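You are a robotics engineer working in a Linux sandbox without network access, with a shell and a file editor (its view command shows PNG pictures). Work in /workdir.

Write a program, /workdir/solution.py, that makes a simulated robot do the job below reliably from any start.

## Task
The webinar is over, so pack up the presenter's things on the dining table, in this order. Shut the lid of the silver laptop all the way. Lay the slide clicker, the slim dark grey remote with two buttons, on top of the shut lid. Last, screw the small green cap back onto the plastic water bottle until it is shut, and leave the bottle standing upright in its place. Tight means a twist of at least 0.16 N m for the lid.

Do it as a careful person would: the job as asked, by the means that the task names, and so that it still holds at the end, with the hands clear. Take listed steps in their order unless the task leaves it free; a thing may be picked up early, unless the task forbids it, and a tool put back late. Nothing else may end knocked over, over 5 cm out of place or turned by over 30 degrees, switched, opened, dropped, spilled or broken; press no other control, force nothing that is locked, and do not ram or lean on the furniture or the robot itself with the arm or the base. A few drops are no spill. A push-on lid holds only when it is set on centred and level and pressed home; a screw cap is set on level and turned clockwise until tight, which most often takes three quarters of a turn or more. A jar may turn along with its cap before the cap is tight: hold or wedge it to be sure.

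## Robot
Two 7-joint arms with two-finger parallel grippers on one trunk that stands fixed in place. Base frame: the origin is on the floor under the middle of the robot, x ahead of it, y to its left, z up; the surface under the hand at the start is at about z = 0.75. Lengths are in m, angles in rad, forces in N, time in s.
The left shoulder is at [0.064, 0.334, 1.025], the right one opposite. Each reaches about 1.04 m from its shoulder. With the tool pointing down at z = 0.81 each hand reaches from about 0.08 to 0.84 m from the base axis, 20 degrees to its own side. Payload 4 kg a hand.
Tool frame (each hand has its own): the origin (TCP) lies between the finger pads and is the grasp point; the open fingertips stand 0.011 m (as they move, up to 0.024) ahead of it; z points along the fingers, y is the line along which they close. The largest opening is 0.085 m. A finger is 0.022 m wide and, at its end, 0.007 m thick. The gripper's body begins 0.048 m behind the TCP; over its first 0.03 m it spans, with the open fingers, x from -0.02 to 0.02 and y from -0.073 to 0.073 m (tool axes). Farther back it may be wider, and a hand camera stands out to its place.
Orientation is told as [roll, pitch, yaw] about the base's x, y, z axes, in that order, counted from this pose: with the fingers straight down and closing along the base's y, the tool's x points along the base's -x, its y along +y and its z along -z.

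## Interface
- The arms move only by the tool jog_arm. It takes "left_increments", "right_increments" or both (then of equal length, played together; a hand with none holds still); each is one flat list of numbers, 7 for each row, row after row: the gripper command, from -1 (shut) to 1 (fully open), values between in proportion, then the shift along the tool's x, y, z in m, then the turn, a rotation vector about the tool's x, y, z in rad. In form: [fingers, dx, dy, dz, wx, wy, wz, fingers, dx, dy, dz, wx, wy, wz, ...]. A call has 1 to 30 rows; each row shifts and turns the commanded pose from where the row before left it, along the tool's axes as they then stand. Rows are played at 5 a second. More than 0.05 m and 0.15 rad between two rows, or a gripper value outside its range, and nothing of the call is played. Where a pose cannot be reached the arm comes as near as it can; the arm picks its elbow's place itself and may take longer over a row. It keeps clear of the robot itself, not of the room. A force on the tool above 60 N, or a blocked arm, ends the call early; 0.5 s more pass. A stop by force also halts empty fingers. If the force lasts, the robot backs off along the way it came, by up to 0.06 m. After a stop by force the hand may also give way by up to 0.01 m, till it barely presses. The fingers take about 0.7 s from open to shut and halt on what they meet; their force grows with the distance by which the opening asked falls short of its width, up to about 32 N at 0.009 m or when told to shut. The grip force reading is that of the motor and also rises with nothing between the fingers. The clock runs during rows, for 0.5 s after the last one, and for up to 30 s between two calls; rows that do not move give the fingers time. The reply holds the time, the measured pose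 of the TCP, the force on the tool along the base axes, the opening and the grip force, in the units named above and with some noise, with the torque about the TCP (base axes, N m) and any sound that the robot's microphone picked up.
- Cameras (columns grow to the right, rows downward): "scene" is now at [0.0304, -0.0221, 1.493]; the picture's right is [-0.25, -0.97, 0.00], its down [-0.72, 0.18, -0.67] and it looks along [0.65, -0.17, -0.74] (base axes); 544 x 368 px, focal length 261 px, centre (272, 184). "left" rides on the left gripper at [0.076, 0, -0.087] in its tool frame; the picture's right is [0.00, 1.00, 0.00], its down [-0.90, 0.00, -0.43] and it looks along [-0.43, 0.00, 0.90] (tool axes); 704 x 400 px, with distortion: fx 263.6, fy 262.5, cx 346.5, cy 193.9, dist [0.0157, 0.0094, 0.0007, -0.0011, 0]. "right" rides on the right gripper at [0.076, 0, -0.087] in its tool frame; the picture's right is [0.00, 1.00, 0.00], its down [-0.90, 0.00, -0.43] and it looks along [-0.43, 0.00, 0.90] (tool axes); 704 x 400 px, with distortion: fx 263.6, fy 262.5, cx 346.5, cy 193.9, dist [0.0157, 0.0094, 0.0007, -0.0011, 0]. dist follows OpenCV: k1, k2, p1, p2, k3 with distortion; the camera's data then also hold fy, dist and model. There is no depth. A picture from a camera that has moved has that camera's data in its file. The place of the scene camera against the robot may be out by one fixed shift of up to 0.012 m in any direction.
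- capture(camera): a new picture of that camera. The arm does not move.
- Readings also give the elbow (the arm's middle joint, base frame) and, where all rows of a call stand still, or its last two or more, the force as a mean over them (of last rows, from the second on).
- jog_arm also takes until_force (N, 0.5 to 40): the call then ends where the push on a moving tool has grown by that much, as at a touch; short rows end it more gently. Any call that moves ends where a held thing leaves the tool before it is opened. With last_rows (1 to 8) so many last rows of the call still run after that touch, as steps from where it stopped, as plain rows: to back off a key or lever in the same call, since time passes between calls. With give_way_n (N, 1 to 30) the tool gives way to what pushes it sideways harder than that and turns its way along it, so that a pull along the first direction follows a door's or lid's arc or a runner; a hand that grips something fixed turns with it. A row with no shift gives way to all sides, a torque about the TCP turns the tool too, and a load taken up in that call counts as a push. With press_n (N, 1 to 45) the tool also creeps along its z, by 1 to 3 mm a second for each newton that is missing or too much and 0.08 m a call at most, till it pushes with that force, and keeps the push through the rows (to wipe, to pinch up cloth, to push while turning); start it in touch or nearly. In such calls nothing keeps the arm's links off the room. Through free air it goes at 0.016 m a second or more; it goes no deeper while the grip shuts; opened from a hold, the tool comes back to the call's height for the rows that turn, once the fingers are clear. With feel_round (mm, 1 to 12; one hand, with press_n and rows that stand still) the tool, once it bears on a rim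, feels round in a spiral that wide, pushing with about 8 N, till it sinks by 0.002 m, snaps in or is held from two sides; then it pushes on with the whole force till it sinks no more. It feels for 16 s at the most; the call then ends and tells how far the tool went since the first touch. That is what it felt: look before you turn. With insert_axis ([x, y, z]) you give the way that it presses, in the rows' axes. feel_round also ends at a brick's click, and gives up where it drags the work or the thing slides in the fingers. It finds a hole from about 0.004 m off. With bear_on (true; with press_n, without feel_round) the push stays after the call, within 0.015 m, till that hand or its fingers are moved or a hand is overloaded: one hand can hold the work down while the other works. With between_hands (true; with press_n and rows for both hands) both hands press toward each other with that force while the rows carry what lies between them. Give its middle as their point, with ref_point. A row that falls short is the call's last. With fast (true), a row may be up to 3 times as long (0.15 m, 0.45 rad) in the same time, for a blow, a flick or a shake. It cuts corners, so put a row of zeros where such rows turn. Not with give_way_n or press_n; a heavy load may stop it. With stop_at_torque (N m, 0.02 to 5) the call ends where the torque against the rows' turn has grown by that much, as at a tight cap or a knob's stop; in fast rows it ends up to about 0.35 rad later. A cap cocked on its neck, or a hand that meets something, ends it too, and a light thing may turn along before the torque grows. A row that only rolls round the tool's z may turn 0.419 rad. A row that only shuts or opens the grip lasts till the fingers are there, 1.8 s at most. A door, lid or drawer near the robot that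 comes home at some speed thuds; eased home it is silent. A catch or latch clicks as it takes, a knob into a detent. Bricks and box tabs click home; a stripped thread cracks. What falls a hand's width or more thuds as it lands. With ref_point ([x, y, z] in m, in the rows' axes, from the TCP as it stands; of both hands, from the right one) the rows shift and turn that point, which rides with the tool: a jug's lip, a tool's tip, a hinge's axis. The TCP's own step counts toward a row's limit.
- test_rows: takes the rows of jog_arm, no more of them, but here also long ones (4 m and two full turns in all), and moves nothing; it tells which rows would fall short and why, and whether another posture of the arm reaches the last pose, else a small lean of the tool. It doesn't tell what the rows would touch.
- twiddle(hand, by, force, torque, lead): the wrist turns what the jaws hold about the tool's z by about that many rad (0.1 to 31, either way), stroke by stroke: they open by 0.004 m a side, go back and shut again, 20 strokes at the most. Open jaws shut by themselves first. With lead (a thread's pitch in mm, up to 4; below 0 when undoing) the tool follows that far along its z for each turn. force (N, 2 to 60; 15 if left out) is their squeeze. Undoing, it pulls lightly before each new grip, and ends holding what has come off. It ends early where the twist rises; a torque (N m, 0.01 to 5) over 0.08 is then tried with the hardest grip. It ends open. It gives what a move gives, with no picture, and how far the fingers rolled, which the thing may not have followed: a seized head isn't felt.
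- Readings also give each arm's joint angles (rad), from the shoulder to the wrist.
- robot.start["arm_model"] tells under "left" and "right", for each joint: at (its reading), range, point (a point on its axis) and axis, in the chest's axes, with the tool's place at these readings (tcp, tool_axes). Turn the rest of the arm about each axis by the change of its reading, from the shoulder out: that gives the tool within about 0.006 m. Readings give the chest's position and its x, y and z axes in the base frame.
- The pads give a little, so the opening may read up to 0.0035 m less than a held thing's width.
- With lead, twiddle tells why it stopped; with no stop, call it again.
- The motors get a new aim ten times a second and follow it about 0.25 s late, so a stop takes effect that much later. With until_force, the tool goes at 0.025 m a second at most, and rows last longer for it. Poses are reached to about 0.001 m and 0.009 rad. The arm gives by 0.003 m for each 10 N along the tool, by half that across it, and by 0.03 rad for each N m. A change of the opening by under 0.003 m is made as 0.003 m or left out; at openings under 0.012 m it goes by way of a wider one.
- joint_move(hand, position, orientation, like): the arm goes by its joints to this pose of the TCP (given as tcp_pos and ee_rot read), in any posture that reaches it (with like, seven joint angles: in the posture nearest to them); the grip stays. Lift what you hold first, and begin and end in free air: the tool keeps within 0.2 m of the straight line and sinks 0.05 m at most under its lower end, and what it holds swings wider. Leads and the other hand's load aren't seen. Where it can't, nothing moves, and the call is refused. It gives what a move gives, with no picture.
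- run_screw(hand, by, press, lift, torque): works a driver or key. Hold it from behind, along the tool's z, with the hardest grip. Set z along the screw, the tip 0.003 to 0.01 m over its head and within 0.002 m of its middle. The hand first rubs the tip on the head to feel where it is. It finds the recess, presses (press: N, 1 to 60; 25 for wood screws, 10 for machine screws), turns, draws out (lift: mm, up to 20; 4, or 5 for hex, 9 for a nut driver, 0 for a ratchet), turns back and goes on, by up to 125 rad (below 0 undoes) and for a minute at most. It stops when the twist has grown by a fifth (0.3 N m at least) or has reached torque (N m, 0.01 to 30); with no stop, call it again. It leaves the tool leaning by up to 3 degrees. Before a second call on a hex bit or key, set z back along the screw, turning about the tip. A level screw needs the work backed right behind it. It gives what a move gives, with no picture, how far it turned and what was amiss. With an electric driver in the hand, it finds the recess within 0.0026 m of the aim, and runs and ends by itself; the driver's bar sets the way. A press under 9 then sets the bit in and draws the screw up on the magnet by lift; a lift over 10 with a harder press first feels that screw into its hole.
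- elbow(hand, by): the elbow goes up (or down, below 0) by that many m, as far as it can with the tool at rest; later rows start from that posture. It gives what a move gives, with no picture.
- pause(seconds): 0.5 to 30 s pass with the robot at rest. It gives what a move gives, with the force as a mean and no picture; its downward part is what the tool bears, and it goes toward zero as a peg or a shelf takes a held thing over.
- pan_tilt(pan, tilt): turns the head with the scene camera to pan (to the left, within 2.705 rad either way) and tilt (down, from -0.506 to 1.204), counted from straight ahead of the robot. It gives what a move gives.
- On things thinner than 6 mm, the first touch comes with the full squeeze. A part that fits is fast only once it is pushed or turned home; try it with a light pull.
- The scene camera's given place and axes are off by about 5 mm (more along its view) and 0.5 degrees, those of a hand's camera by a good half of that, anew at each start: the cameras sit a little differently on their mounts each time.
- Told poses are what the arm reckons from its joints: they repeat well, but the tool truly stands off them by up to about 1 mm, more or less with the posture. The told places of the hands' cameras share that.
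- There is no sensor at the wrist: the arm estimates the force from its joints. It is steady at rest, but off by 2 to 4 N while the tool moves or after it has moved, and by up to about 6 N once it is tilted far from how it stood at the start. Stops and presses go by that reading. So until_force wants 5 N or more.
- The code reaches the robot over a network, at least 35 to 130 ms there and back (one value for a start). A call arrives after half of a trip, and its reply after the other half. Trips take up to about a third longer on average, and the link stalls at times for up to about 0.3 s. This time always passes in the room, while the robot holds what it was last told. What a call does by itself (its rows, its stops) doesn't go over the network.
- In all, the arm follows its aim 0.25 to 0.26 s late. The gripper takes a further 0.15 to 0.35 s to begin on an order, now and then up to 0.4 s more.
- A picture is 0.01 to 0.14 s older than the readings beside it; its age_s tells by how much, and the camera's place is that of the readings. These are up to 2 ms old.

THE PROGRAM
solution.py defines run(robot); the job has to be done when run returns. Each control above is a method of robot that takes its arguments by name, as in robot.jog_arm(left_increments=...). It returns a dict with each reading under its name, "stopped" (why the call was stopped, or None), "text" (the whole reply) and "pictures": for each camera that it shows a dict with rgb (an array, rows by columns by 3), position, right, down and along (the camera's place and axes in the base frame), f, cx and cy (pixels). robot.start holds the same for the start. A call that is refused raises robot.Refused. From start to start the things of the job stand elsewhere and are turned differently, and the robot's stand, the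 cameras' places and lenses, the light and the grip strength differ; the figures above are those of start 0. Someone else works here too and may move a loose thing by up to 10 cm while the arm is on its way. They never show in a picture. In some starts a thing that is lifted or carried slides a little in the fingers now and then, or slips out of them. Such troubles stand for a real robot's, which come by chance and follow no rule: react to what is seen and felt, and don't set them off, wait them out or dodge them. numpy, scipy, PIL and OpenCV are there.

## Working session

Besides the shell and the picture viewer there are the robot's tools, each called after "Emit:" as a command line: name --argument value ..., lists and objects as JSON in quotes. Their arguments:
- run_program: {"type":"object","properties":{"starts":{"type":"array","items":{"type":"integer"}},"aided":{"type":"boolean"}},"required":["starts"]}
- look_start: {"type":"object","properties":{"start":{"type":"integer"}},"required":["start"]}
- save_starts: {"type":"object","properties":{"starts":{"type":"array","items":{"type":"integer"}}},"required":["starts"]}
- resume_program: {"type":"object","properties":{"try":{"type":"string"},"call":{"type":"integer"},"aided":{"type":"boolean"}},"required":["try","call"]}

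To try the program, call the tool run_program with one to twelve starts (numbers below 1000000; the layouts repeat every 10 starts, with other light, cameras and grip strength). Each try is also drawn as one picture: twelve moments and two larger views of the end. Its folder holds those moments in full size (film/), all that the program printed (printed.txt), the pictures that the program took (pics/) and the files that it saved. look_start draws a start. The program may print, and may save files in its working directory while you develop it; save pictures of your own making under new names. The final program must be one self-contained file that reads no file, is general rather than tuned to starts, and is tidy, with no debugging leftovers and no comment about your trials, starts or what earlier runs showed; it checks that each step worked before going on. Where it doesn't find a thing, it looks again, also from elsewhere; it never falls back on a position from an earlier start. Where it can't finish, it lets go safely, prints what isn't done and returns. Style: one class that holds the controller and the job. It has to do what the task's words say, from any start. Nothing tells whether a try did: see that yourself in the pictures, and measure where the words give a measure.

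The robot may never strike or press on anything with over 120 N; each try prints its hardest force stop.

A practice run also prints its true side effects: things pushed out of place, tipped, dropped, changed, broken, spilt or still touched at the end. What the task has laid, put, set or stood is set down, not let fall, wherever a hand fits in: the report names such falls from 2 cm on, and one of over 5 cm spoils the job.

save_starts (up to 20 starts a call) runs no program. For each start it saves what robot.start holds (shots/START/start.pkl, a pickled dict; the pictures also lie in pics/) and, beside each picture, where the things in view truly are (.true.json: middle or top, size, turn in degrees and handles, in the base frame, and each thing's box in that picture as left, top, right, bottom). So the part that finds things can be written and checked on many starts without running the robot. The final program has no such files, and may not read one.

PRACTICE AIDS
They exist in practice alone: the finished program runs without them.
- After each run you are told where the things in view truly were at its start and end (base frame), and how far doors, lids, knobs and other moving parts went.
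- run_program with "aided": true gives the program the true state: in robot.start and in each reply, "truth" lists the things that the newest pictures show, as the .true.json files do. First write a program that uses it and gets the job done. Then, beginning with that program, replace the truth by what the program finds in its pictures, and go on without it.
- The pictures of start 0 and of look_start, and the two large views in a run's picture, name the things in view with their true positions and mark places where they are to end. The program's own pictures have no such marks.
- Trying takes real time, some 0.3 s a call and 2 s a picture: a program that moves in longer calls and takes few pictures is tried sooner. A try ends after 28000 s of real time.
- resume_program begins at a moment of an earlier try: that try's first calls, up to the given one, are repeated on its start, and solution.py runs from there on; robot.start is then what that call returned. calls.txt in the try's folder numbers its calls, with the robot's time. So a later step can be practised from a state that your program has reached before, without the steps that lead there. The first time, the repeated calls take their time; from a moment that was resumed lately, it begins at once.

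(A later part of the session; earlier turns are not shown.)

View /workdir/v/scenes_a.png

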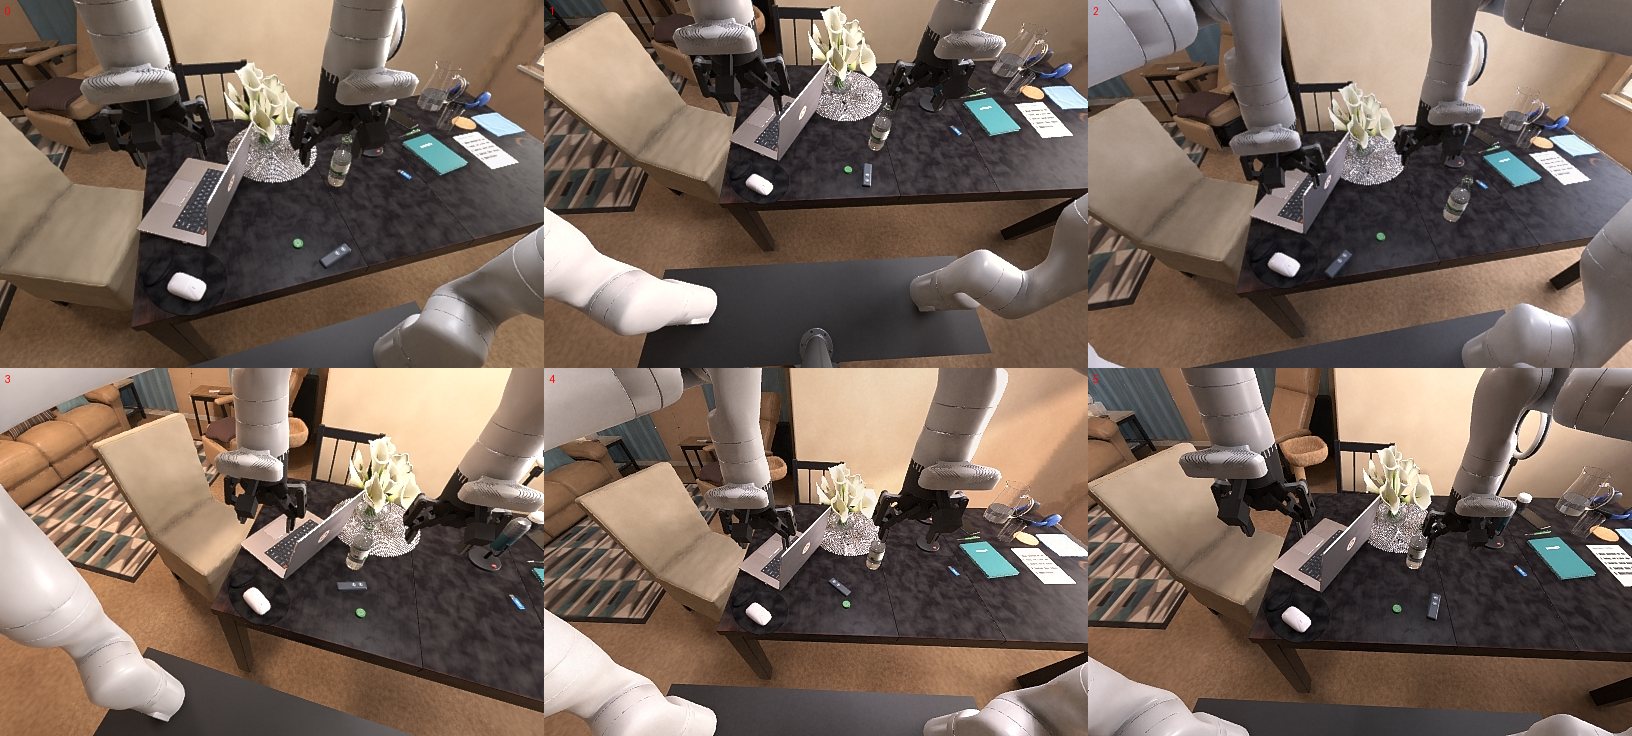

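View /workdir/v/scenes_b.png

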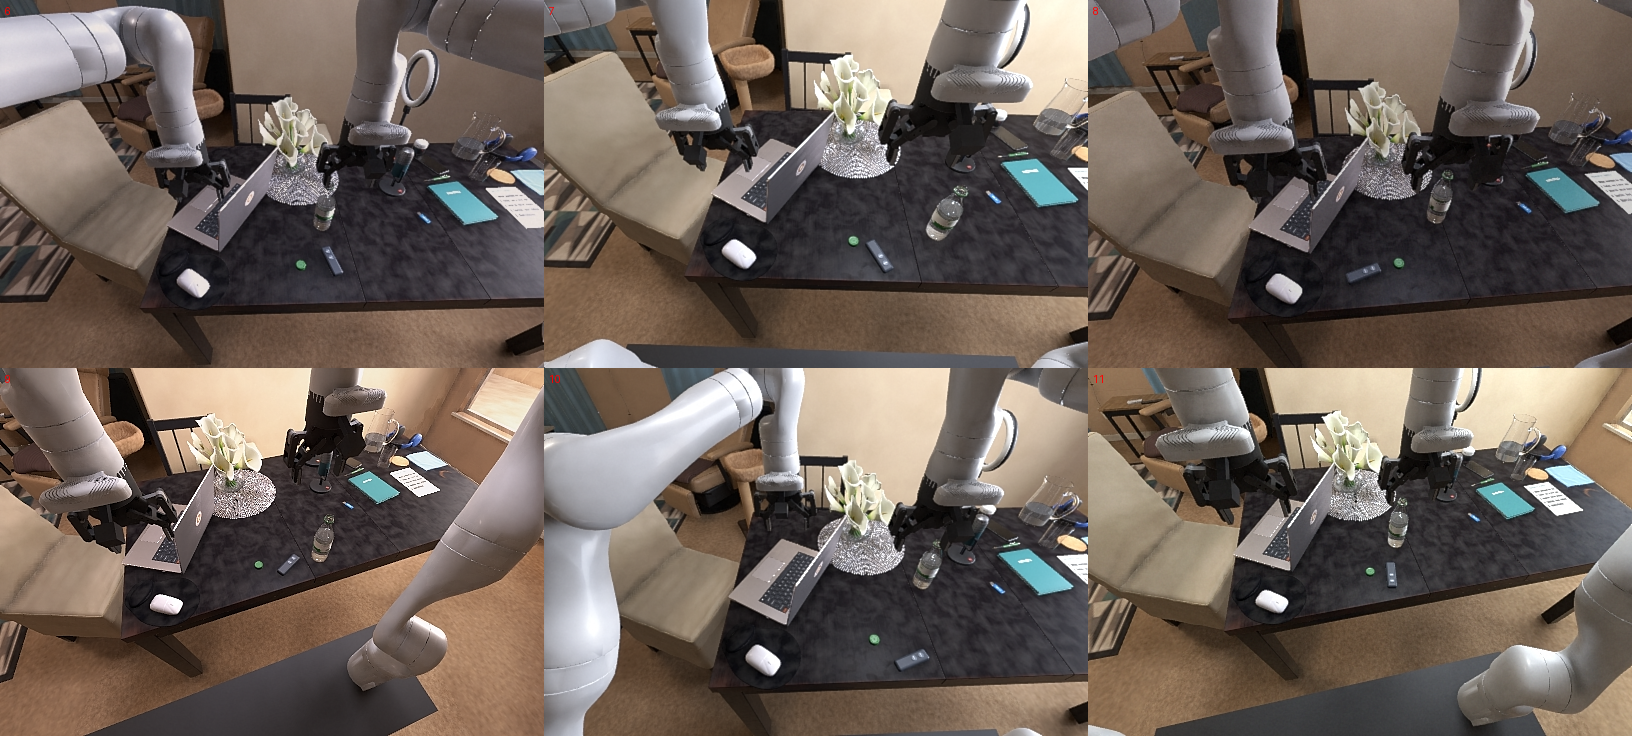

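```bash
cd /workdir; python3 -c "
import json,pickle
for i in range(20):
    T={}
    for c in ('scene','left','right'):
        for t in json.load(open(f'shots/{i}/pics/000_{c}.true.json'))['things']: T[t['name']]=t
    s=pickle.load(open(f'shots/{i}/start.pkl','rb'))
    print('==',i,s['left_tcp_pos'],s['right_tcp_pos'],s['head pan, tilt'],s['chest position'], s['pictures']['scene']['f'], s['pictures']['left']['f'], s['pictures']['right']['f'])
    for n,t in sorted(T.items()):
        if 'button' in n: continue
        print('   ',n,{k:v for k,v in t.items() if k not in('name','box','moves','tilt')})
"
```

```text
== 0 [0.3714, 0.0587, 1.2025] [0.3202, -0.1978, 1.1955] [-0.25, 0.84] [0.0, -0.0001, 1.0249] 260.6 263.6 263.6
    computer mouse {'centre': [0.346, 0.139, 0.768], 'size': [0.058, 0.102, 0.027], 'yaw': 146.0, 'foot_top_z': [0.754, 0.781]}
    laptop {'centre': [0.667, 0.099, 0.759], 'size': [0.352, 0.243, 0.016], 'yaw': 151.0, 'foot_top_z': [0.75, 0.767]}
    laptop lid {'centre': [0.595, -0.029, 0.872], 'handles': [[0.583, -0.051, 0.995]], 'axis': [0.87, -0.49, 0.0], 'pivot': [0.61, -0.004, 0.764], 'now': 101.5, 'shut_open': [0.0, 105.0]}
    lid {'centre': [0.4, -0.2, 0.756], 'size': [0.032, 0.032, 0.013], 'yaw': 0.0, 'foot_top_z': [0.75, 0.763]}
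    slide clicker {'centre': [0.333, -0.296, 0.759], 'size': [0.105, 0.034, 0.018], 'yaw': -71.0, 'foot_top_z': [0.75, 0.768]}
    water bottle {'centre': [0.626, -0.427, 0.856], 'size': [0.064, 0.064, 0.213], 'yaw': -165.0, 'foot_top_z': [0.75, 0.963]}
== 1 [0.3631, 0.1009, 1.1851] [0.3957, -0.2336, 1.1512] [-0.049, 1.03] [0.0001, -0.0001, 1.0248] 219.9 263.6 263.6
    computer mouse {'centre': [0.446, 0.189, 0.768], 'size': [0.058, 0.102, 0.027], 'yaw': 146.0, 'foot_top_z': [0.754, 0.781]}
    laptop {'centre': [0.767, 0.149, 0.759], 'size': [0.352, 0.243, 0.016], 'yaw': 151.0, 'foot_top_z': [0.75, 0.767]}
    laptop lid {'centre': [0.695, 0.021, 0.872], 'handles': [[0.683, -0.001, 0.995]], 'axis': [0.87, -0.49, 0.0], 'pivot': [0.71, 0.046, 0.764], 'now': 101.5, 'shut_open': [0.0, 105.0]}
    lid {'centre': [0.5, -0.15, 0.756], 'size': [0.032, 0.032, 0.013], 'yaw': 0.0, 'foot_top_z': [0.75, 0.763]}
    slide clicker {'centre': [0.472, -0.219, 0.759], 'size': [0.105, 0.034, 0.018], 'yaw': 168.0, 'foot_top_z': [0.75, 0.768]}
    water bottle {'centre': [0.625, -0.282, 0.856], 'size': [0.064, 0.064, 0.213], 'yaw': -162.0, 'foot_top_z': [0.75, 0.963]}
== 2 [0.3684, 0.076, 1.1552] [0.4036, -0.2201, 1.1502] [-0.15, 0.81] [-0.0001, -0.0, 1.0249] 228.7 263.6 263.6
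    computer mouse {'centre': [0.396, 0.189, 0.768], 'size': [0.058, 0.102, 0.027], 'yaw': 146.0, 'foot_top_z': [0.754, 0.781]}
    delete key {'centre': [0.573, 0.145, 0.765], 'handles': [[0.573, 0.145, 0.766]], 'axis': [0.0, 0.0, -1.0], 'now': -0.0, 'shut_open': [0.0, 0.002]}
    laptop {'centre': [0.717, 0.149, 0.759], 'size': [0.352, 0.243, 0.016], 'yaw': 151.0, 'foot_top_z': [0.75, 0.767]}
    laptop lid {'centre': [0.645, 0.021, 0.872], 'handles': [[0.633, -0.001, 0.995]], 'axis': [0.87, -0.49, 0.0], 'pivot': [0.66, 0.046, 0.764], 'now': 101.5, 'shut_open': [0.0, 105.0]}
    lid {'centre': [0.45, -0.15, 0.756], 'size': [0.032, 0.032, 0.013], 'yaw': 0.0, 'foot_top_z': [0.75, 0.763]}
    louder key {'centre': [0.578, 0.123, 0.765], 'handles': [[0.578, 0.123, 0.766]], 'axis': [0.0, 0.0, -1.0], 'now': -0.0, 'shut_open': [0.0, 0.002]}
    mouse pad {'centre': [0.424, 0.202, 0.762], 'size': [0.209, 0.247, 0.024], 'yaw': 0.0, 'foot_top_z': [0.75, 0.774]}
    mouse wheel {'centre': [0.382, 0.168, 0.772], 'axis': [-0.83, 0.55, 0.0], 'pivot': [0.382, 0.168, 0.772], 'now': 0.0, 'shut_open': [0.0, 360.0]}
    power key {'centre': [0.56, 0.133, 0.765], 'handles': [[0.56, 0.133, 0.766]], 'axis': [0.0, 0.0, -1.0], 'now': -0.0, 'shut_open': [0.0, 0.002]}
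    slide clicker {'centre': [0.373, 0.01, 0.759], 'size': [0.105, 0.034, 0.018], 'yaw': -48.0, 'foot_top_z': [0.75, 0.768]}
    water bottle {'centre': [0.504, -0.447, 0.856], 'size': [0.064, 0.064, 0.213], 'yaw': -140.0, 'foot_top_z': [0.75, 0.963]}
== 3 [0.3533, 0.1304, 1.1736] [0.4181, -0.1921, 1.145] [0.284, 0.866] [0.0001, -0.0, 1.0249] 241.2 263.6 263.6
    computer mouse {'centre': [0.396, 0.189, 0.768], 'size': [0.058, 0.102, 0.027], 'yaw': 146.0, 'foot_top_z': [0.754, 0.781]}
    laptop {'centre': [0.717, 0.149, 0.759], 'size': [0.352, 0.243, 0.016], 'yaw': 151.0, 'foot_top_z': [0.75, 0.767]}
    laptop lid {'centre': [0.645, 0.021, 0.872], 'handles': [[0.633, -0.001, 0.995]], 'axis': [0.87, -0.49, 0.0], 'pivot': [0.66, 0.046, 0.764], 'now': 101.5, 'shut_open': [0.0, 105.0]}
    lid {'centre': [0.45, -0.15, 0.756], 'size': [0.032, 0.032, 0.013], 'yaw': 0.0, 'foot_top_z': [0.75, 0.763]}
    mouse pad {'centre': [0.424, 0.202, 0.762], 'size': [0.209, 0.247, 0.024], 'yaw': 0.0, 'foot_top_z': [0.75, 0.774]}
    mouse wheel {'centre': [0.382, 0.168, 0.772], 'axis': [-0.83, 0.55, 0.0], 'pivot': [0.382, 0.168, 0.772], 'now': 0.0, 'shut_open': [0.0, 360.0]}
    slide clicker {'centre': [0.545, -0.113, 0.759], 'size': [0.105, 0.034, 0.018], 'yaw': -72.0, 'foot_top_z': [0.75, 0.768]}
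    water bottle {'centre': [0.658, -0.116, 0.856], 'size': [0.064, 0.064, 0.213], 'yaw': 135.0, 'foot_top_z': [0.75, 0.963]}
== 4 [0.3533, 0.1286, 1.1759] [0.3382, -0.1659, 1.2177] [0.03, 0.812] [-0.0001, 0.0, 1.0249] 204.2 263.6 263.6
    computer mouse {'centre': [0.396, 0.239, 0.768], 'size': [0.058, 0.102, 0.027], 'yaw': 146.0, 'foot_top_z': [0.754, 0.781]}
    laptop {'centre': [0.717, 0.199, 0.759], 'size': [0.352, 0.243, 0.016], 'yaw': 151.0, 'foot_top_z': [0.75, 0.767]}
    laptop lid {'centre': [0.645, 0.071, 0.872], 'handles': [[0.633, 0.049, 0.995]], 'axis': [0.87, -0.49, 0.0], 'pivot': [0.66, 0.096, 0.764], 'now': 101.5, 'shut_open': [0.0, 105.0]}
    slide clicker {'centre': [0.531, -0.075, 0.759], 'size': [0.105, 0.034, 0.018], 'yaw': 46.0, 'foot_top_z': [0.75, 0.768]}
    water bottle {'centre': [0.668, -0.239, 0.856], 'size': [0.064, 0.064, 0.213], 'yaw': 54.0, 'foot_top_z': [0.75, 0.963]}
== 5 [0.3353, 0.1702, 1.2164] [0.4213, -0.1842, 1.1057] [0.038, 0.819] [-0.0001, -0.0001, 1.0249] 235.5 263.6 263.6
    laptop {'centre': [0.717, 0.199, 0.759], 'size': [0.352, 0.243, 0.016], 'yaw': 151.0, 'foot_top_z': [0.75, 0.767]}
    laptop lid {'centre': [0.645, 0.071, 0.872], 'handles': [[0.633, 0.049, 0.995]], 'axis': [0.87, -0.49, 0.0], 'pivot': [0.66, 0.096, 0.764], 'now': 101.5, 'shut_open': [0.0, 105.0]}
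    lid {'centre': [0.45, -0.1, 0.756], 'size': [0.032, 0.032, 0.013], 'yaw': 0.0, 'foot_top_z': [0.75, 0.763]}
    slide clicker {'centre': [0.464, -0.229, 0.759], 'size': [0.105, 0.034, 0.018], 'yaw': -19.0, 'foot_top_z': [0.75, 0.768]}
    water bottle {'centre': [0.665, -0.183, 0.856], 'size': [0.064, 0.064, 0.213], 'yaw': 46.0, 'foot_top_z': [0.75, 0.963]}
== 6 [0.4327, 0.1557, 1.1055] [0.4274, -0.1717, 1.1458] [-0.023, 0.744] [0.0001, 0.0002, 1.0248] 243.1 263.6 263.6
    backslash key {'centre': [0.578, 0.215, 0.765], 'handles': [[0.578, 0.215, 0.766]], 'axis': [0.0, 0.0, -1.0], 'now': -0.0, 'shut_open': [0.0, 0.002]}
    computer mouse {'centre': [0.396, 0.239, 0.768], 'size': [0.058, 0.102, 0.027], 'yaw': 146.0, 'foot_top_z': [0.754, 0.781]}
    delete key {'centre': [0.573, 0.195, 0.765], 'handles': [[0.573, 0.195, 0.766]], 'axis': [0.0, 0.0, -1.0], 'now': -0.0, 'shut_open': [0.0, 0.002]}
    equals key {'centre': [0.593, 0.184, 0.765], 'handles': [[0.593, 0.184, 0.766]], 'axis': [0.0, 0.0, -1.0], 'now': -0.0, 'shut_open': [0.0, 0.002]}
    laptop {'centre': [0.717, 0.199, 0.759], 'size': [0.352, 0.243, 0.016], 'yaw': 151.0, 'foot_top_z': [0.75, 0.767]}
    laptop lid {'centre': [0.645, 0.071, 0.872], 'handles': [[0.633, 0.049, 0.995]], 'axis': [0.87, -0.49, 0.0], 'pivot': [0.66, 0.096, 0.764], 'now': 101.5, 'shut_open': [0.0, 105.0]}
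    louder key {'centre': [0.578, 0.173, 0.765], 'handles': [[0.578, 0.173, 0.766]], 'axis': [0.0, 0.0, -1.0], 'now': -0.0, 'shut_open': [0.0, 0.002]}
    mouse pad {'centre': [0.424, 0.252, 0.762], 'size': [0.209, 0.247, 0.024], 'yaw': 0.0, 'foot_top_z': [0.75, 0.774]}
    mouse wheel {'centre': [0.382, 0.218, 0.772], 'axis': [-0.83, 0.55, 0.0], 'pivot': [0.382, 0.218, 0.772], 'now': 0.0, 'shut_open': [0.0, 360.0]}
    power key {'centre': [0.56, 0.183, 0.765], 'handles': [[0.56, 0.183, 0.766]], 'axis': [0.0, 0.0, -1.0], 'now': -0.0, 'shut_open': [0.0, 0.002]}
    quieter key {'centre': [0.595, 0.163, 0.765], 'handles': [[0.595, 0.163, 0.766]], 'axis': [0.0, 0.0, -1.0], 'now': -0.0, 'shut_open': [0.0, 0.002]}
    right bracket key {'centre': [0.594, 0.205, 0.765], 'handles': [[0.594, 0.205, 0.766]], 'axis': [0.0, 0.0, -1.0], 'now': -0.0, 'shut_open': [0.0, 0.002]}
    slide clicker {'centre': [0.463, -0.203, 0.759], 'size': [0.105, 0.034, 0.018], 'yaw': 15.0, 'foot_top_z': [0.75, 0.768]}
    water bottle {'centre': [0.621, -0.199, 0.856], 'size': [0.064, 0.064, 0.213], 'yaw': -89.0, 'foot_top_z': [0.75, 0.963]}
== 7 [0.4152, 0.198, 1.1061] [0.344, -0.1534, 1.2005] [0.021, 0.836] [-0.0001, 0.0002, 1.0248] 268.4 263.6 263.6
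    backslash key {'centre': [0.578, 0.215, 0.765], 'handles': [[0.578, 0.215, 0.766]], 'axis': [0.0, 0.0, -1.0], 'now': -0.0, 'shut_open': [0.0, 0.002]}
    computer mouse {'centre': [0.396, 0.239, 0.768], 'size': [0.058, 0.102, 0.027], 'yaw': 146.0, 'foot_top_z': [0.754, 0.781]}
    delete key {'centre': [0.573, 0.195, 0.765], 'handles': [[0.573, 0.195, 0.766]], 'axis': [0.0, 0.0, -1.0], 'now': -0.0, 'shut_open': [0.0, 0.002]}
    enter key {'centre': [0.593, 0.228, 0.765], 'handles': [[0.593, 0.228, 0.766]], 'axis': [0.0, 0.0, -1.0], 'now': -0.0, 'shut_open': [0.0, 0.002]}
    equals key {'centre': [0.593, 0.184, 0.765], 'handles': [[0.593, 0.184, 0.766]], 'axis': [0.0, 0.0, -1.0], 'now': -0.0, 'shut_open': [0.0, 0.002]}
    laptop {'centre': [0.717, 0.199, 0.759], 'size': [0.352, 0.243, 0.016], 'yaw': 151.0, 'foot_top_z': [0.75, 0.767]}
    laptop lid {'centre': [0.645, 0.071, 0.872], 'handles': [[0.633, 0.049, 0.995]], 'axis': [0.87, -0.49, 0.0], 'pivot': [0.66, 0.096, 0.764], 'now': 101.5, 'shut_open': [0.0, 105.0]}
    louder key {'centre': [0.578, 0.173, 0.765], 'handles': [[0.578, 0.173, 0.766]], 'axis': [0.0, 0.0, -1.0], 'now': -0.0, 'shut_open': [0.0, 0.002]}
    mouse pad {'centre': [0.424, 0.252, 0.762], 'size': [0.209, 0.247, 0.024], 'yaw': 0.0, 'foot_top_z': [0.75, 0.774]}
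    mouse wheel {'centre': [0.382, 0.218, 0.772], 'axis': [-0.83, 0.55, 0.0], 'pivot': [0.382, 0.218, 0.772], 'now': 0.0, 'shut_open': [0.0, 360.0]}
    power key {'centre': [0.56, 0.183, 0.765], 'handles': [[0.56, 0.183, 0.766]], 'axis': [0.0, 0.0, -1.0], 'now': -0.0, 'shut_open': [0.0, 0.002]}
    right bracket key {'centre': [0.594, 0.205, 0.765], 'handles': [[0.594, 0.205, 0.766]], 'axis': [0.0, 0.0, -1.0], 'now': -0.0, 'shut_open': [0.0, 0.002]}
    slide clicker {'centre': [0.403, -0.171, 0.759], 'size': [0.105, 0.034, 0.018], 'yaw': -153.0, 'foot_top_z': [0.75, 0.768]}
    water bottle {'centre': [0.494, -0.364, 0.856], 'size': [0.064, 0.064, 0.213], 'yaw': -93.0, 'foot_top_z': [0.75, 0.963]}
== 8 [0.3622, 0.1008, 1.1757] [0.3394, -0.1626, 1.2005] [-0.08, 0.764] [-0.0, 0.0001, 1.025] 267.0 263.6 263.6
    computer mouse {'centre': [0.396, 0.189, 0.768], 'size': [0.058, 0.102, 0.027], 'yaw': 146.0, 'foot_top_z': [0.754, 0.781]}
    laptop {'centre': [0.717, 0.149, 0.759], 'size': [0.352, 0.243, 0.016], 'yaw': 151.0, 'foot_top_z': [0.75, 0.767]}
    laptop lid {'centre': [0.645, 0.021, 0.872], 'handles': [[0.633, -0.001, 0.995]], 'axis': [0.87, -0.49, 0.0], 'pivot': [0.66, 0.046, 0.764], 'now': 101.5, 'shut_open': [0.0, 105.0]}
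    mouse pad {'centre': [0.424, 0.202, 0.762], 'size': [0.209, 0.247, 0.024], 'yaw': 0.0, 'foot_top_z': [0.75, 0.774]}
    slide clicker {'centre': [0.425, -0.039, 0.759], 'size': [0.105, 0.034, 0.018], 'yaw': -72.0, 'foot_top_z': [0.75, 0.768]}
    water bottle {'centre': [0.625, -0.315, 0.856], 'size': [0.064, 0.064, 0.213], 'yaw': 27.0, 'foot_top_z': [0.75, 0.963]}
== 9 [0.3631, 0.0995, 1.1508] [0.3798, -0.26, 1.2018] [-0.337, 0.913] [-0.0001, 0.0002, 1.0247] 228.6 263.6 263.6
    computer mouse {'centre': [0.446, 0.189, 0.768], 'size': [0.058, 0.102, 0.027], 'yaw': 146.0, 'foot_top_z': [0.754, 0.781]}
    laptop {'centre': [0.767, 0.149, 0.759], 'size': [0.352, 0.243, 0.016], 'yaw': 151.0, 'foot_top_z': [0.75, 0.767]}
    laptop lid {'centre': [0.695, 0.021, 0.872], 'handles': [[0.683, -0.001, 0.995]], 'axis': [0.87, -0.49, 0.0], 'pivot': [0.71, 0.046, 0.764], 'now': 101.5, 'shut_open': [0.0, 105.0]}
    mouse pad {'centre': [0.474, 0.202, 0.762], 'size': [0.209, 0.247, 0.024], 'yaw': 0.0, 'foot_top_z': [0.75, 0.774]}
    slide clicker {'centre': [0.464, -0.257, 0.759], 'size': [0.105, 0.034, 0.018], 'yaw': -60.0, 'foot_top_z': [0.75, 0.768]}
    water bottle {'centre': [0.468, -0.389, 0.856], 'size': [0.064, 0.064, 0.213], 'yaw': 163.0, 'foot_top_z': [0.75, 0.963]}
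== 10 [0.5408, 0.0512, 1.1055] [0.3993, -0.2281, 1.16] [-0.038, 0.77] [-0.0001, -0.0001, 1.0248] 248.4 263.6 263.6
    0 key {'centre': [0.577, 0.065, 0.765], 'handles': [[0.577, 0.065, 0.767]], 'axis': [0.0, 0.0, -1.0], 'now': -0.0, 'shut_open': [0.0, 0.002]}
    9 key {'centre': [0.594, 0.056, 0.765], 'handles': [[0.594, 0.056, 0.767]], 'axis': [0.0, 0.0, -1.0], 'now': -0.0, 'shut_open': [0.0, 0.002]}
    P key {'centre': [0.578, 0.086, 0.765], 'handles': [[0.578, 0.086, 0.766]], 'axis': [0.0, 0.0, -1.0], 'now': -0.0, 'shut_open': [0.0, 0.002]}
    delete key {'centre': [0.523, 0.095, 0.765], 'handles': [[0.523, 0.095, 0.766]], 'axis': [0.0, 0.0, -1.0], 'now': -0.0, 'shut_open': [0.0, 0.002]}
    equals key {'centre': [0.543, 0.084, 0.765], 'handles': [[0.543, 0.084, 0.766]], 'axis': [0.0, 0.0, -1.0], 'now': -0.0, 'shut_open': [0.0, 0.002]}
    f10 key {'centre': [0.562, 0.054, 0.765], 'handles': [[0.562, 0.054, 0.766]], 'axis': [0.0, 0.0, -1.0], 'now': -0.0, 'shut_open': [0.0, 0.002]}
    f9 key {'centre': [0.58, 0.044, 0.765], 'handles': [[0.58, 0.044, 0.767]], 'axis': [0.0, 0.0, -1.0], 'now': -0.0, 'shut_open': [0.0, 0.002]}
    laptop {'centre': [0.667, 0.099, 0.759], 'size': [0.352, 0.243, 0.016], 'yaw': 151.0, 'foot_top_z': [0.75, 0.767]}
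    laptop lid {'centre': [0.595, -0.029, 0.872], 'handles': [[0.583, -0.051, 0.995]], 'axis': [0.87, -0.49, 0.0], 'pivot': [0.61, -0.004, 0.764], 'now': 101.5, 'shut_open': [0.0, 105.0]}
    left bracket key {'centre': [0.561, 0.096, 0.765], 'handles': [[0.561, 0.096, 0.766]], 'axis': [0.0, 0.0, -1.0], 'now': -0.0, 'shut_open': [0.0, 0.002]}
    louder key {'centre': [0.528, 0.073, 0.765], 'handles': [[0.528, 0.073, 0.766]], 'axis': [0.0, 0.0, -1.0], 'now': -0.0, 'shut_open': [0.0, 0.002]}
    minus key {'centre': [0.56, 0.074, 0.765], 'handles': [[0.56, 0.074, 0.766]], 'axis': [0.0, 0.0, -1.0], 'now': -0.0, 'shut_open': [0.0, 0.002]}
    power key {'centre': [0.51, 0.083, 0.765], 'handles': [[0.51, 0.083, 0.766]], 'axis': [0.0, 0.0, -1.0], 'now': -0.0, 'shut_open': [0.0, 0.002]}
    quieter key {'centre': [0.545, 0.063, 0.765], 'handles': [[0.545, 0.063, 0.766]], 'axis': [0.0, 0.0, -1.0], 'now': -0.0, 'shut_open': [0.0, 0.002]}
    slide clicker {'centre': [0.333, -0.296, 0.759], 'size': [0.105, 0.034, 0.018], 'yaw': -71.0, 'foot_top_z': [0.75, 0.768]}
    water bottle {'centre': [0.626, -0.427, 0.856], 'size': [0.064, 0.064, 0.213], 'yaw': -165.0, 'foot_top_z': [0.75, 0.963]}
== 11 [0.3651, 0.0902, 1.1975] [0.4106, -0.2064, 1.1499] [-0.202, 0.892] [-0.0001, 0.0001, 1.0249] 242.6 263.6 263.6
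    laptop {'centre': [0.767, 0.149, 0.759], 'size': [0.352, 0.243, 0.016], 'yaw': 151.0, 'foot_top_z': [0.75, 0.767]}
    laptop lid {'centre': [0.695, 0.021, 0.872], 'handles': [[0.683, -0.001, 0.995]], 'axis': [0.87, -0.49, 0.0], 'pivot': [0.71, 0.046, 0.764], 'now': 101.5, 'shut_open': [0.0, 105.0]}
    lid {'centre': [0.5, -0.15, 0.756], 'size': [0.032, 0.032, 0.013], 'yaw': 0.0, 'foot_top_z': [0.75, 0.763]}
    mouse wheel {'centre': [0.432, 0.168, 0.772], 'axis': [-0.83, 0.55, 0.0], 'pivot': [0.432, 0.168, 0.772], 'now': 0.0, 'shut_open': [0.0, 360.0]}
    slide clicker {'centre': [0.472, -0.219, 0.759], 'size': [0.105, 0.034, 0.018], 'yaw': 168.0, 'foot_top_z': [0.75, 0.768]}
    water bottle {'centre': [0.625, -0.282, 0.856], 'size': [0.064, 0.064, 0.213], 'yaw': -162.0, 'foot_top_z': [0.75, 0.963]}
== 12 [0.4476, 0.1078, 1.1051] [0.3354, -0.1709, 1.1974] [-0.161, 0.775] [0.0, -0.0001, 1.0248] 272.2 263.6 263.6
    backslash key {'centre': [0.578, 0.165, 0.765], 'handles': [[0.578, 0.165, 0.766]], 'axis': [0.0, 0.0, -1.0], 'now': -0.0, 'shut_open': [0.0, 0.002]}
    computer mouse {'centre': [0.396, 0.189, 0.768], 'size': [0.058, 0.102, 0.027], 'yaw': 146.0, 'foot_top_z': [0.754, 0.781]}
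    delete key {'centre': [0.573, 0.145, 0.765], 'handles': [[0.573, 0.145, 0.766]], 'axis': [0.0, 0.0, -1.0], 'now': -0.0, 'shut_open': [0.0, 0.002]}
    laptop {'centre': [0.717, 0.149, 0.759], 'size': [0.352, 0.243, 0.016], 'yaw': 151.0, 'foot_top_z': [0.75, 0.767]}
    laptop lid {'centre': [0.645, 0.021, 0.872], 'handles': [[0.633, -0.001, 0.995]], 'axis': [0.87, -0.49, 0.0], 'pivot': [0.66, 0.046, 0.764], 'now': 101.5, 'shut_open': [0.0, 105.0]}
    louder key {'centre': [0.578, 0.123, 0.765], 'handles': [[0.578, 0.123, 0.766]], 'axis': [0.0, 0.0, -1.0], 'now': -0.0, 'shut_open': [0.0, 0.002]}
    mouse pad {'centre': [0.424, 0.202, 0.762], 'size': [0.209, 0.247, 0.024], 'yaw': 0.0, 'foot_top_z': [0.75, 0.774]}
    mouse wheel {'centre': [0.382, 0.168, 0.772], 'axis': [-0.83, 0.55, 0.0], 'pivot': [0.382, 0.168, 0.772], 'now': 0.0, 'shut_open': [0.0, 360.0]}
    power key {'centre': [0.56, 0.133, 0.765], 'handles': [[0.56, 0.133, 0.766]], 'axis': [0.0, 0.0, -1.0], 'now': -0.0, 'shut_open': [0.0, 0.002]}
    quieter key {'centre': [0.595, 0.113, 0.765], 'handles': [[0.595, 0.113, 0.766]], 'axis': [0.0, 0.0, -1.0], 'now': -0.0, 'shut_open': [0.0, 0.002]}
    slide clicker {'centre': [0.373, 0.01, 0.759], 'size': [0.105, 0.034, 0.018], 'yaw': -48.0, 'foot_top_z': [0.75, 0.768]}
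    water bottle {'centre': [0.504, -0.447, 0.856], 'size': [0.064, 0.064, 0.213], 'yaw': -140.0, 'foot_top_z': [0.75, 0.963]}
== 13 [0.3574, 0.1174, 1.1891] [0.4088, -0.2102, 1.1443] [-0.03, 0.831] [-0.0001, -0.0001, 1.0247] 245.5 263.6 263.6
    computer mouse {'centre': [0.396, 0.189, 0.768], 'size': [0.058, 0.102, 0.027], 'yaw': 146.0, 'foot_top_z': [0.754, 0.781]}
    laptop {'centre': [0.717, 0.149, 0.759], 'size': [0.352, 0.243, 0.016], 'yaw': 151.0, 'foot_top_z': [0.75, 0.767]}
    laptop lid {'centre': [0.645, 0.021, 0.872], 'handles': [[0.633, -0.001, 0.995]], 'axis': [0.87, -0.49, 0.0], 'pivot': [0.66, 0.046, 0.764], 'now': 101.5, 'shut_open': [0.0, 105.0]}
    lid {'centre': [0.45, -0.15, 0.756], 'size': [0.032, 0.032, 0.013], 'yaw': 0.0, 'foot_top_z': [0.75, 0.763]}
    mouse wheel {'centre': [0.382, 0.168, 0.772], 'axis': [-0.83, 0.55, 0.0], 'pivot': [0.382, 0.168, 0.772], 'now': 0.0, 'shut_open': [0.0, 360.0]}
    slide clicker {'centre': [0.545, -0.113, 0.759], 'size': [0.105, 0.034, 0.018], 'yaw': -72.0, 'foot_top_z': [0.75, 0.768]}
    water bottle {'centre': [0.658, -0.116, 0.856], 'size': [0.064, 0.064, 0.213], 'yaw': 135.0, 'foot_top_z': [0.75, 0.963]}
== 14 [0.3263, 0.188, 1.1878] [0.35, -0.1384, 1.1874] [0.117, 0.812] [0.0, -0.0, 1.0247] 273.8 263.6 263.6
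    computer mouse {'centre': [0.396, 0.239, 0.768], 'size': [0.058, 0.102, 0.027], 'yaw': 146.0, 'foot_top_z': [0.754, 0.781]}
    laptop {'centre': [0.717, 0.199, 0.759], 'size': [0.352, 0.243, 0.016], 'yaw': 151.0, 'foot_top_z': [0.75, 0.767]}
    laptop lid {'centre': [0.645, 0.071, 0.872], 'handles': [[0.633, 0.049, 0.995]], 'axis': [0.87, -0.49, 0.0], 'pivot': [0.66, 0.096, 0.764], 'now': 101.5, 'shut_open': [0.0, 105.0]}
    lid {'centre': [0.45, -0.1, 0.756], 'size': [0.032, 0.032, 0.013], 'yaw': 0.0, 'foot_top_z': [0.75, 0.763]}
    slide clicker {'centre': [0.531, -0.075, 0.759], 'size': [0.105, 0.034, 0.018], 'yaw': 46.0, 'foot_top_z': [0.75, 0.768]}
    water bottle {'centre': [0.668, -0.239, 0.856], 'size': [0.064, 0.064, 0.213], 'yaw': 54.0, 'foot_top_z': [0.75, 0.963]}
== 15 [0.4178, 0.1919, 1.1623] [0.4348, -0.1519, 1.1052] [0.017, 0.782] [-0.0001, 0.0002, 1.025] 218.0 263.6 263.6
    backslash key {'centre': [0.578, 0.215, 0.765], 'handles': [[0.578, 0.215, 0.766]], 'axis': [0.0, 0.0, -1.0], 'now': -0.0, 'shut_open': [0.0, 0.002]}
    computer mouse {'centre': [0.396, 0.239, 0.768], 'size': [0.058, 0.102, 0.027], 'yaw': 146.0, 'foot_top_z': [0.754, 0.781]}
    delete key {'centre': [0.573, 0.195, 0.765], 'handles': [[0.573, 0.195, 0.766]], 'axis': [0.0, 0.0, -1.0], 'now': -0.0, 'shut_open': [0.0, 0.002]}
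    laptop {'centre': [0.717, 0.199, 0.759], 'size': [0.352, 0.243, 0.016], 'yaw': 151.0, 'foot_top_z': [0.75, 0.767]}
    laptop lid {'centre': [0.645, 0.071, 0.872], 'handles': [[0.633, 0.049, 0.995]], 'axis': [0.87, -0.49, 0.0], 'pivot': [0.66, 0.096, 0.764], 'now': 101.5, 'shut_open': [0.0, 105.0]}
    lid {'centre': [0.45, -0.1, 0.756], 'size': [0.032, 0.032, 0.013], 'yaw': 0.0, 'foot_top_z': [0.75, 0.763]}
    louder key {'centre': [0.578, 0.173, 0.765], 'handles': [[0.578, 0.173, 0.766]], 'axis': [0.0, 0.0, -1.0], 'now': -0.0, 'shut_open': [0.0, 0.002]}
    mouse pad {'centre': [0.424, 0.252, 0.762], 'size': [0.209, 0.247, 0.024], 'yaw': 0.0, 'foot_top_z': [0.75, 0.774]}
    mouse wheel {'centre': [0.382, 0.218, 0.772], 'axis': [-0.83, 0.55, 0.0], 'pivot': [0.382, 0.218, 0.772], 'now': 0.0, 'shut_open': [0.0, 360.0]}
    power key {'centre': [0.56, 0.183, 0.765], 'handles': [[0.56, 0.183, 0.766]], 'axis': [0.0, 0.0, -1.0], 'now': -0.0, 'shut_open': [0.0, 0.002]}
    slide clicker {'centre': [0.464, -0.229, 0.759], 'size': [0.105, 0.034, 0.018], 'yaw': -19.0, 'foot_top_z': [0.75, 0.768]}
    water bottle {'centre': [0.665, -0.183, 0.856], 'size': [0.064, 0.064, 0.213], 'yaw': 46.0, 'foot_top_z': [0.75, 0.963]}
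== 16 [0.351, 0.1355, 1.162] [0.4339, -0.1537, 1.135] [0.014, 0.813] [0.0001, -0.0, 1.0247] 281.4 263.6 263.6
    computer mouse {'centre': [0.396, 0.239, 0.768], 'size': [0.058, 0.102, 0.027], 'yaw': 146.0, 'foot_top_z': [0.754, 0.781]}
    laptop {'centre': [0.717, 0.199, 0.759], 'size': [0.352, 0.243, 0.016], 'yaw': 151.0, 'foot_top_z': [0.75, 0.767]}
    laptop lid {'centre': [0.645, 0.071, 0.872], 'handles': [[0.633, 0.049, 0.995]], 'axis': [0.87, -0.49, 0.0], 'pivot': [0.66, 0.096, 0.764], 'now': 101.5, 'shut_open': [0.0, 105.0]}
    lid {'centre': [0.45, -0.1, 0.756], 'size': [0.032, 0.032, 0.013], 'yaw': 0.0, 'foot_top_z': [0.75, 0.763]}
    mouse pad {'centre': [0.424, 0.252, 0.762], 'size': [0.209, 0.247, 0.024], 'yaw': 0.0, 'foot_top_z': [0.75, 0.774]}
    mouse wheel {'centre': [0.382, 0.218, 0.772], 'axis': [-0.83, 0.55, 0.0], 'pivot': [0.382, 0.218, 0.772], 'now': 0.0, 'shut_open': [0.0, 360.0]}
    slide clicker {'centre': [0.463, -0.203, 0.759], 'size': [0.105, 0.034, 0.018], 'yaw': 15.0, 'foot_top_z': [0.75, 0.768]}
    water bottle {'centre': [0.621, -0.199, 0.856], 'size': [0.064, 0.064, 0.213], 'yaw': -89.0, 'foot_top_z': [0.75, 0.963]}
== 17 [0.3477, 0.1433, 1.2025] [0.3466, -0.146, 1.1751] [-0.044, 0.826] [0.0001, 0.0001, 1.0248] 226.9 263.6 263.6
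    laptop {'centre': [0.717, 0.199, 0.759], 'size': [0.352, 0.243, 0.016], 'yaw': 151.0, 'foot_top_z': [0.75, 0.767]}
    laptop lid {'centre': [0.645, 0.071, 0.872], 'handles': [[0.633, 0.049, 0.995]], 'axis': [0.87, -0.49, 0.0], 'pivot': [0.66, 0.096, 0.764], 'now': 101.5, 'shut_open': [0.0, 105.0]}
    lid {'centre': [0.45, -0.1, 0.756], 'size': [0.032, 0.032, 0.013], 'yaw': 0.0, 'foot_top_z': [0.75, 0.763]}
    slide clicker {'centre': [0.403, -0.171, 0.759], 'size': [0.105, 0.034, 0.018], 'yaw': -153.0, 'foot_top_z': [0.75, 0.768]}
    water bottle {'centre': [0.494, -0.364, 0.856], 'size': [0.064, 0.064, 0.213], 'yaw': -93.0, 'foot_top_z': [0.75, 0.963]}
== 18 [0.4324, 0.1561, 1.1052] [0.4177, -0.1916, 1.146] [0.127, 0.845] [0.0, 0.0, 1.0248] 240.7 263.6 263.6
    backslash key {'centre': [0.578, 0.165, 0.765], 'handles': [[0.578, 0.165, 0.766]], 'axis': [0.0, 0.0, -1.0], 'now': -0.0, 'shut_open': [0.0, 0.002]}
    computer mouse {'centre': [0.396, 0.189, 0.768], 'size': [0.058, 0.102, 0.027], 'yaw': 146.0, 'foot_top_z': [0.754, 0.781]}
    delete key {'centre': [0.573, 0.145, 0.765], 'handles': [[0.573, 0.145, 0.766]], 'axis': [0.0, 0.0, -1.0], 'now': -0.0, 'shut_open': [0.0, 0.002]}
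    enter key {'centre': [0.593, 0.178, 0.765], 'handles': [[0.593, 0.178, 0.766]], 'axis': [0.0, 0.0, -1.0], 'now': -0.0, 'shut_open': [0.0, 0.002]}
    equals key {'centre': [0.593, 0.134, 0.765], 'handles': [[0.593, 0.134, 0.766]], 'axis': [0.0, 0.0, -1.0], 'now': -0.0, 'shut_open': [0.0, 0.002]}
    laptop {'centre': [0.717, 0.149, 0.759], 'size': [0.352, 0.243, 0.016], 'yaw': 151.0, 'foot_top_z': [0.75, 0.767]}
    laptop lid {'centre': [0.645, 0.021, 0.872], 'handles': [[0.633, -0.001, 0.995]], 'axis': [0.87, -0.49, 0.0], 'pivot': [0.66, 0.046, 0.764], 'now': 101.5, 'shut_open': [0.0, 105.0]}
    louder key {'centre': [0.578, 0.123, 0.765], 'handles': [[0.578, 0.123, 0.766]], 'axis': [0.0, 0.0, -1.0], 'now': -0.0, 'shut_open': [0.0, 0.002]}
    mouse pad {'centre': [0.424, 0.202, 0.762], 'size': [0.209, 0.247, 0.024], 'yaw': 0.0, 'foot_top_z': [0.75, 0.774]}
    mouse wheel {'centre': [0.382, 0.168, 0.772], 'axis': [-0.83, 0.55, 0.0], 'pivot': [0.382, 0.168, 0.772], 'now': 0.0, 'shut_open': [0.0, 360.0]}
    power key {'centre': [0.56, 0.133, 0.765], 'handles': [[0.56, 0.133, 0.766]], 'axis': [0.0, 0.0, -1.0], 'now': -0.0, 'shut_open': [0.0, 0.002]}
    right bracket key {'centre': [0.594, 0.155, 0.765], 'handles': [[0.594, 0.155, 0.766]], 'axis': [0.0, 0.0, -1.0], 'now': -0.0, 'shut_open': [0.0, 0.002]}
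    slide clicker {'centre': [0.425, -0.039, 0.759], 'size': [0.105, 0.034, 0.018], 'yaw': -72.0, 'foot_top_z': [0.75, 0.768]}
    water bottle {'centre': [0.625, -0.315, 0.856], 'size': [0.064, 0.064, 0.213], 'yaw': 27.0, 'foot_top_z': [0.75, 0.963]}
== 19 [0.4315, 0.1565, 1.1426] [0.39, -0.2436, 1.1456] [-0.239, 1.019] [-0.0001, -0.0001, 1.025] 278.8 263.6 263.6
    backslash key {'centre': [0.628, 0.165, 0.765], 'handles': [[0.628, 0.165, 0.766]], 'axis': [0.0, 0.0, -1.0], 'now': -0.0, 'shut_open': [0.0, 0.002]}
    computer mouse {'centre': [0.446, 0.189, 0.768], 'size': [0.058, 0.102, 0.027], 'yaw': 146.0, 'foot_top_z': [0.754, 0.781]}
    delete key {'centre': [0.623, 0.145, 0.765], 'handles': [[0.623, 0.145, 0.766]], 'axis': [0.0, 0.0, -1.0], 'now': -0.0, 'shut_open': [0.0, 0.002]}
    laptop {'centre': [0.767, 0.149, 0.759], 'size': [0.352, 0.243, 0.016], 'yaw': 151.0, 'foot_top_z': [0.75, 0.767]}
    laptop lid {'centre': [0.695, 0.021, 0.872], 'handles': [[0.683, -0.001, 0.995]], 'axis': [0.87, -0.49, 0.0], 'pivot': [0.71, 0.046, 0.764], 'now': 101.5, 'shut_open': [0.0, 105.0]}
    lid {'centre': [0.5, -0.15, 0.756], 'size': [0.032, 0.032, 0.013], 'yaw': 0.0, 'foot_top_z': [0.75, 0.763]}
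    louder key {'centre': [0.628, 0.123, 0.765], 'handles': [[0.628, 0.123, 0.766]], 'axis': [0.0, 0.0, -1.0], 'now': -0.0, 'shut_open': [0.0, 0.002]}
    mouse pad {'centre': [0.474, 0.202, 0.762], 'size': [0.209, 0.247, 0.024], 'yaw': 0.0, 'foot_top_z': [0.75, 0.774]}
    mouse wheel {'centre': [0.432, 0.168, 0.772], 'axis': [-0.83, 0.55, 0.0], 'pivot': [0.432, 0.168, 0.772], 'now': 0.0, 'shut_open': [0.0, 360.0]}
    power key {'centre': [0.61, 0.133, 0.765], 'handles': [[0.61, 0.133, 0.766]], 'axis': [0.0, 0.0, -1.0], 'now': -0.0, 'shut_open': [0.0, 0.002]}
    slide clicker {'centre': [0.464, -0.257, 0.759], 'size': [0.105, 0.034, 0.018], 'yaw': -60.0, 'foot_top_z': [0.75, 0.768]}
    water bottle {'centre': [0.468, -0.389, 0.856], 'size': [0.064, 0.064, 0.213], 'yaw': 163.0, 'foot_top_z': [0.75, 0.963]}
```

```bash
cd /workdir; python3 -c "
from PIL import Image, ImageDraw
for nm,r in (('a',range(0,3)),('b',range(3,6)),('c',range(6,9))):
    W=Image.new('RGB',(704*2,400*3))
    for j,i in enumerate(r):
        for k,c in enumerate(('left','right')):
            im=Image.open(f'shots/{i}/pics/000_{c}.png'); ImageDraw.Draw(im).text((5,5),str(i)+c,fill='red')
            W.paste(im,(704*k,400*j))
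    W.save(f'v/hands_{nm}.png')
"
```

```text
(no output)
```

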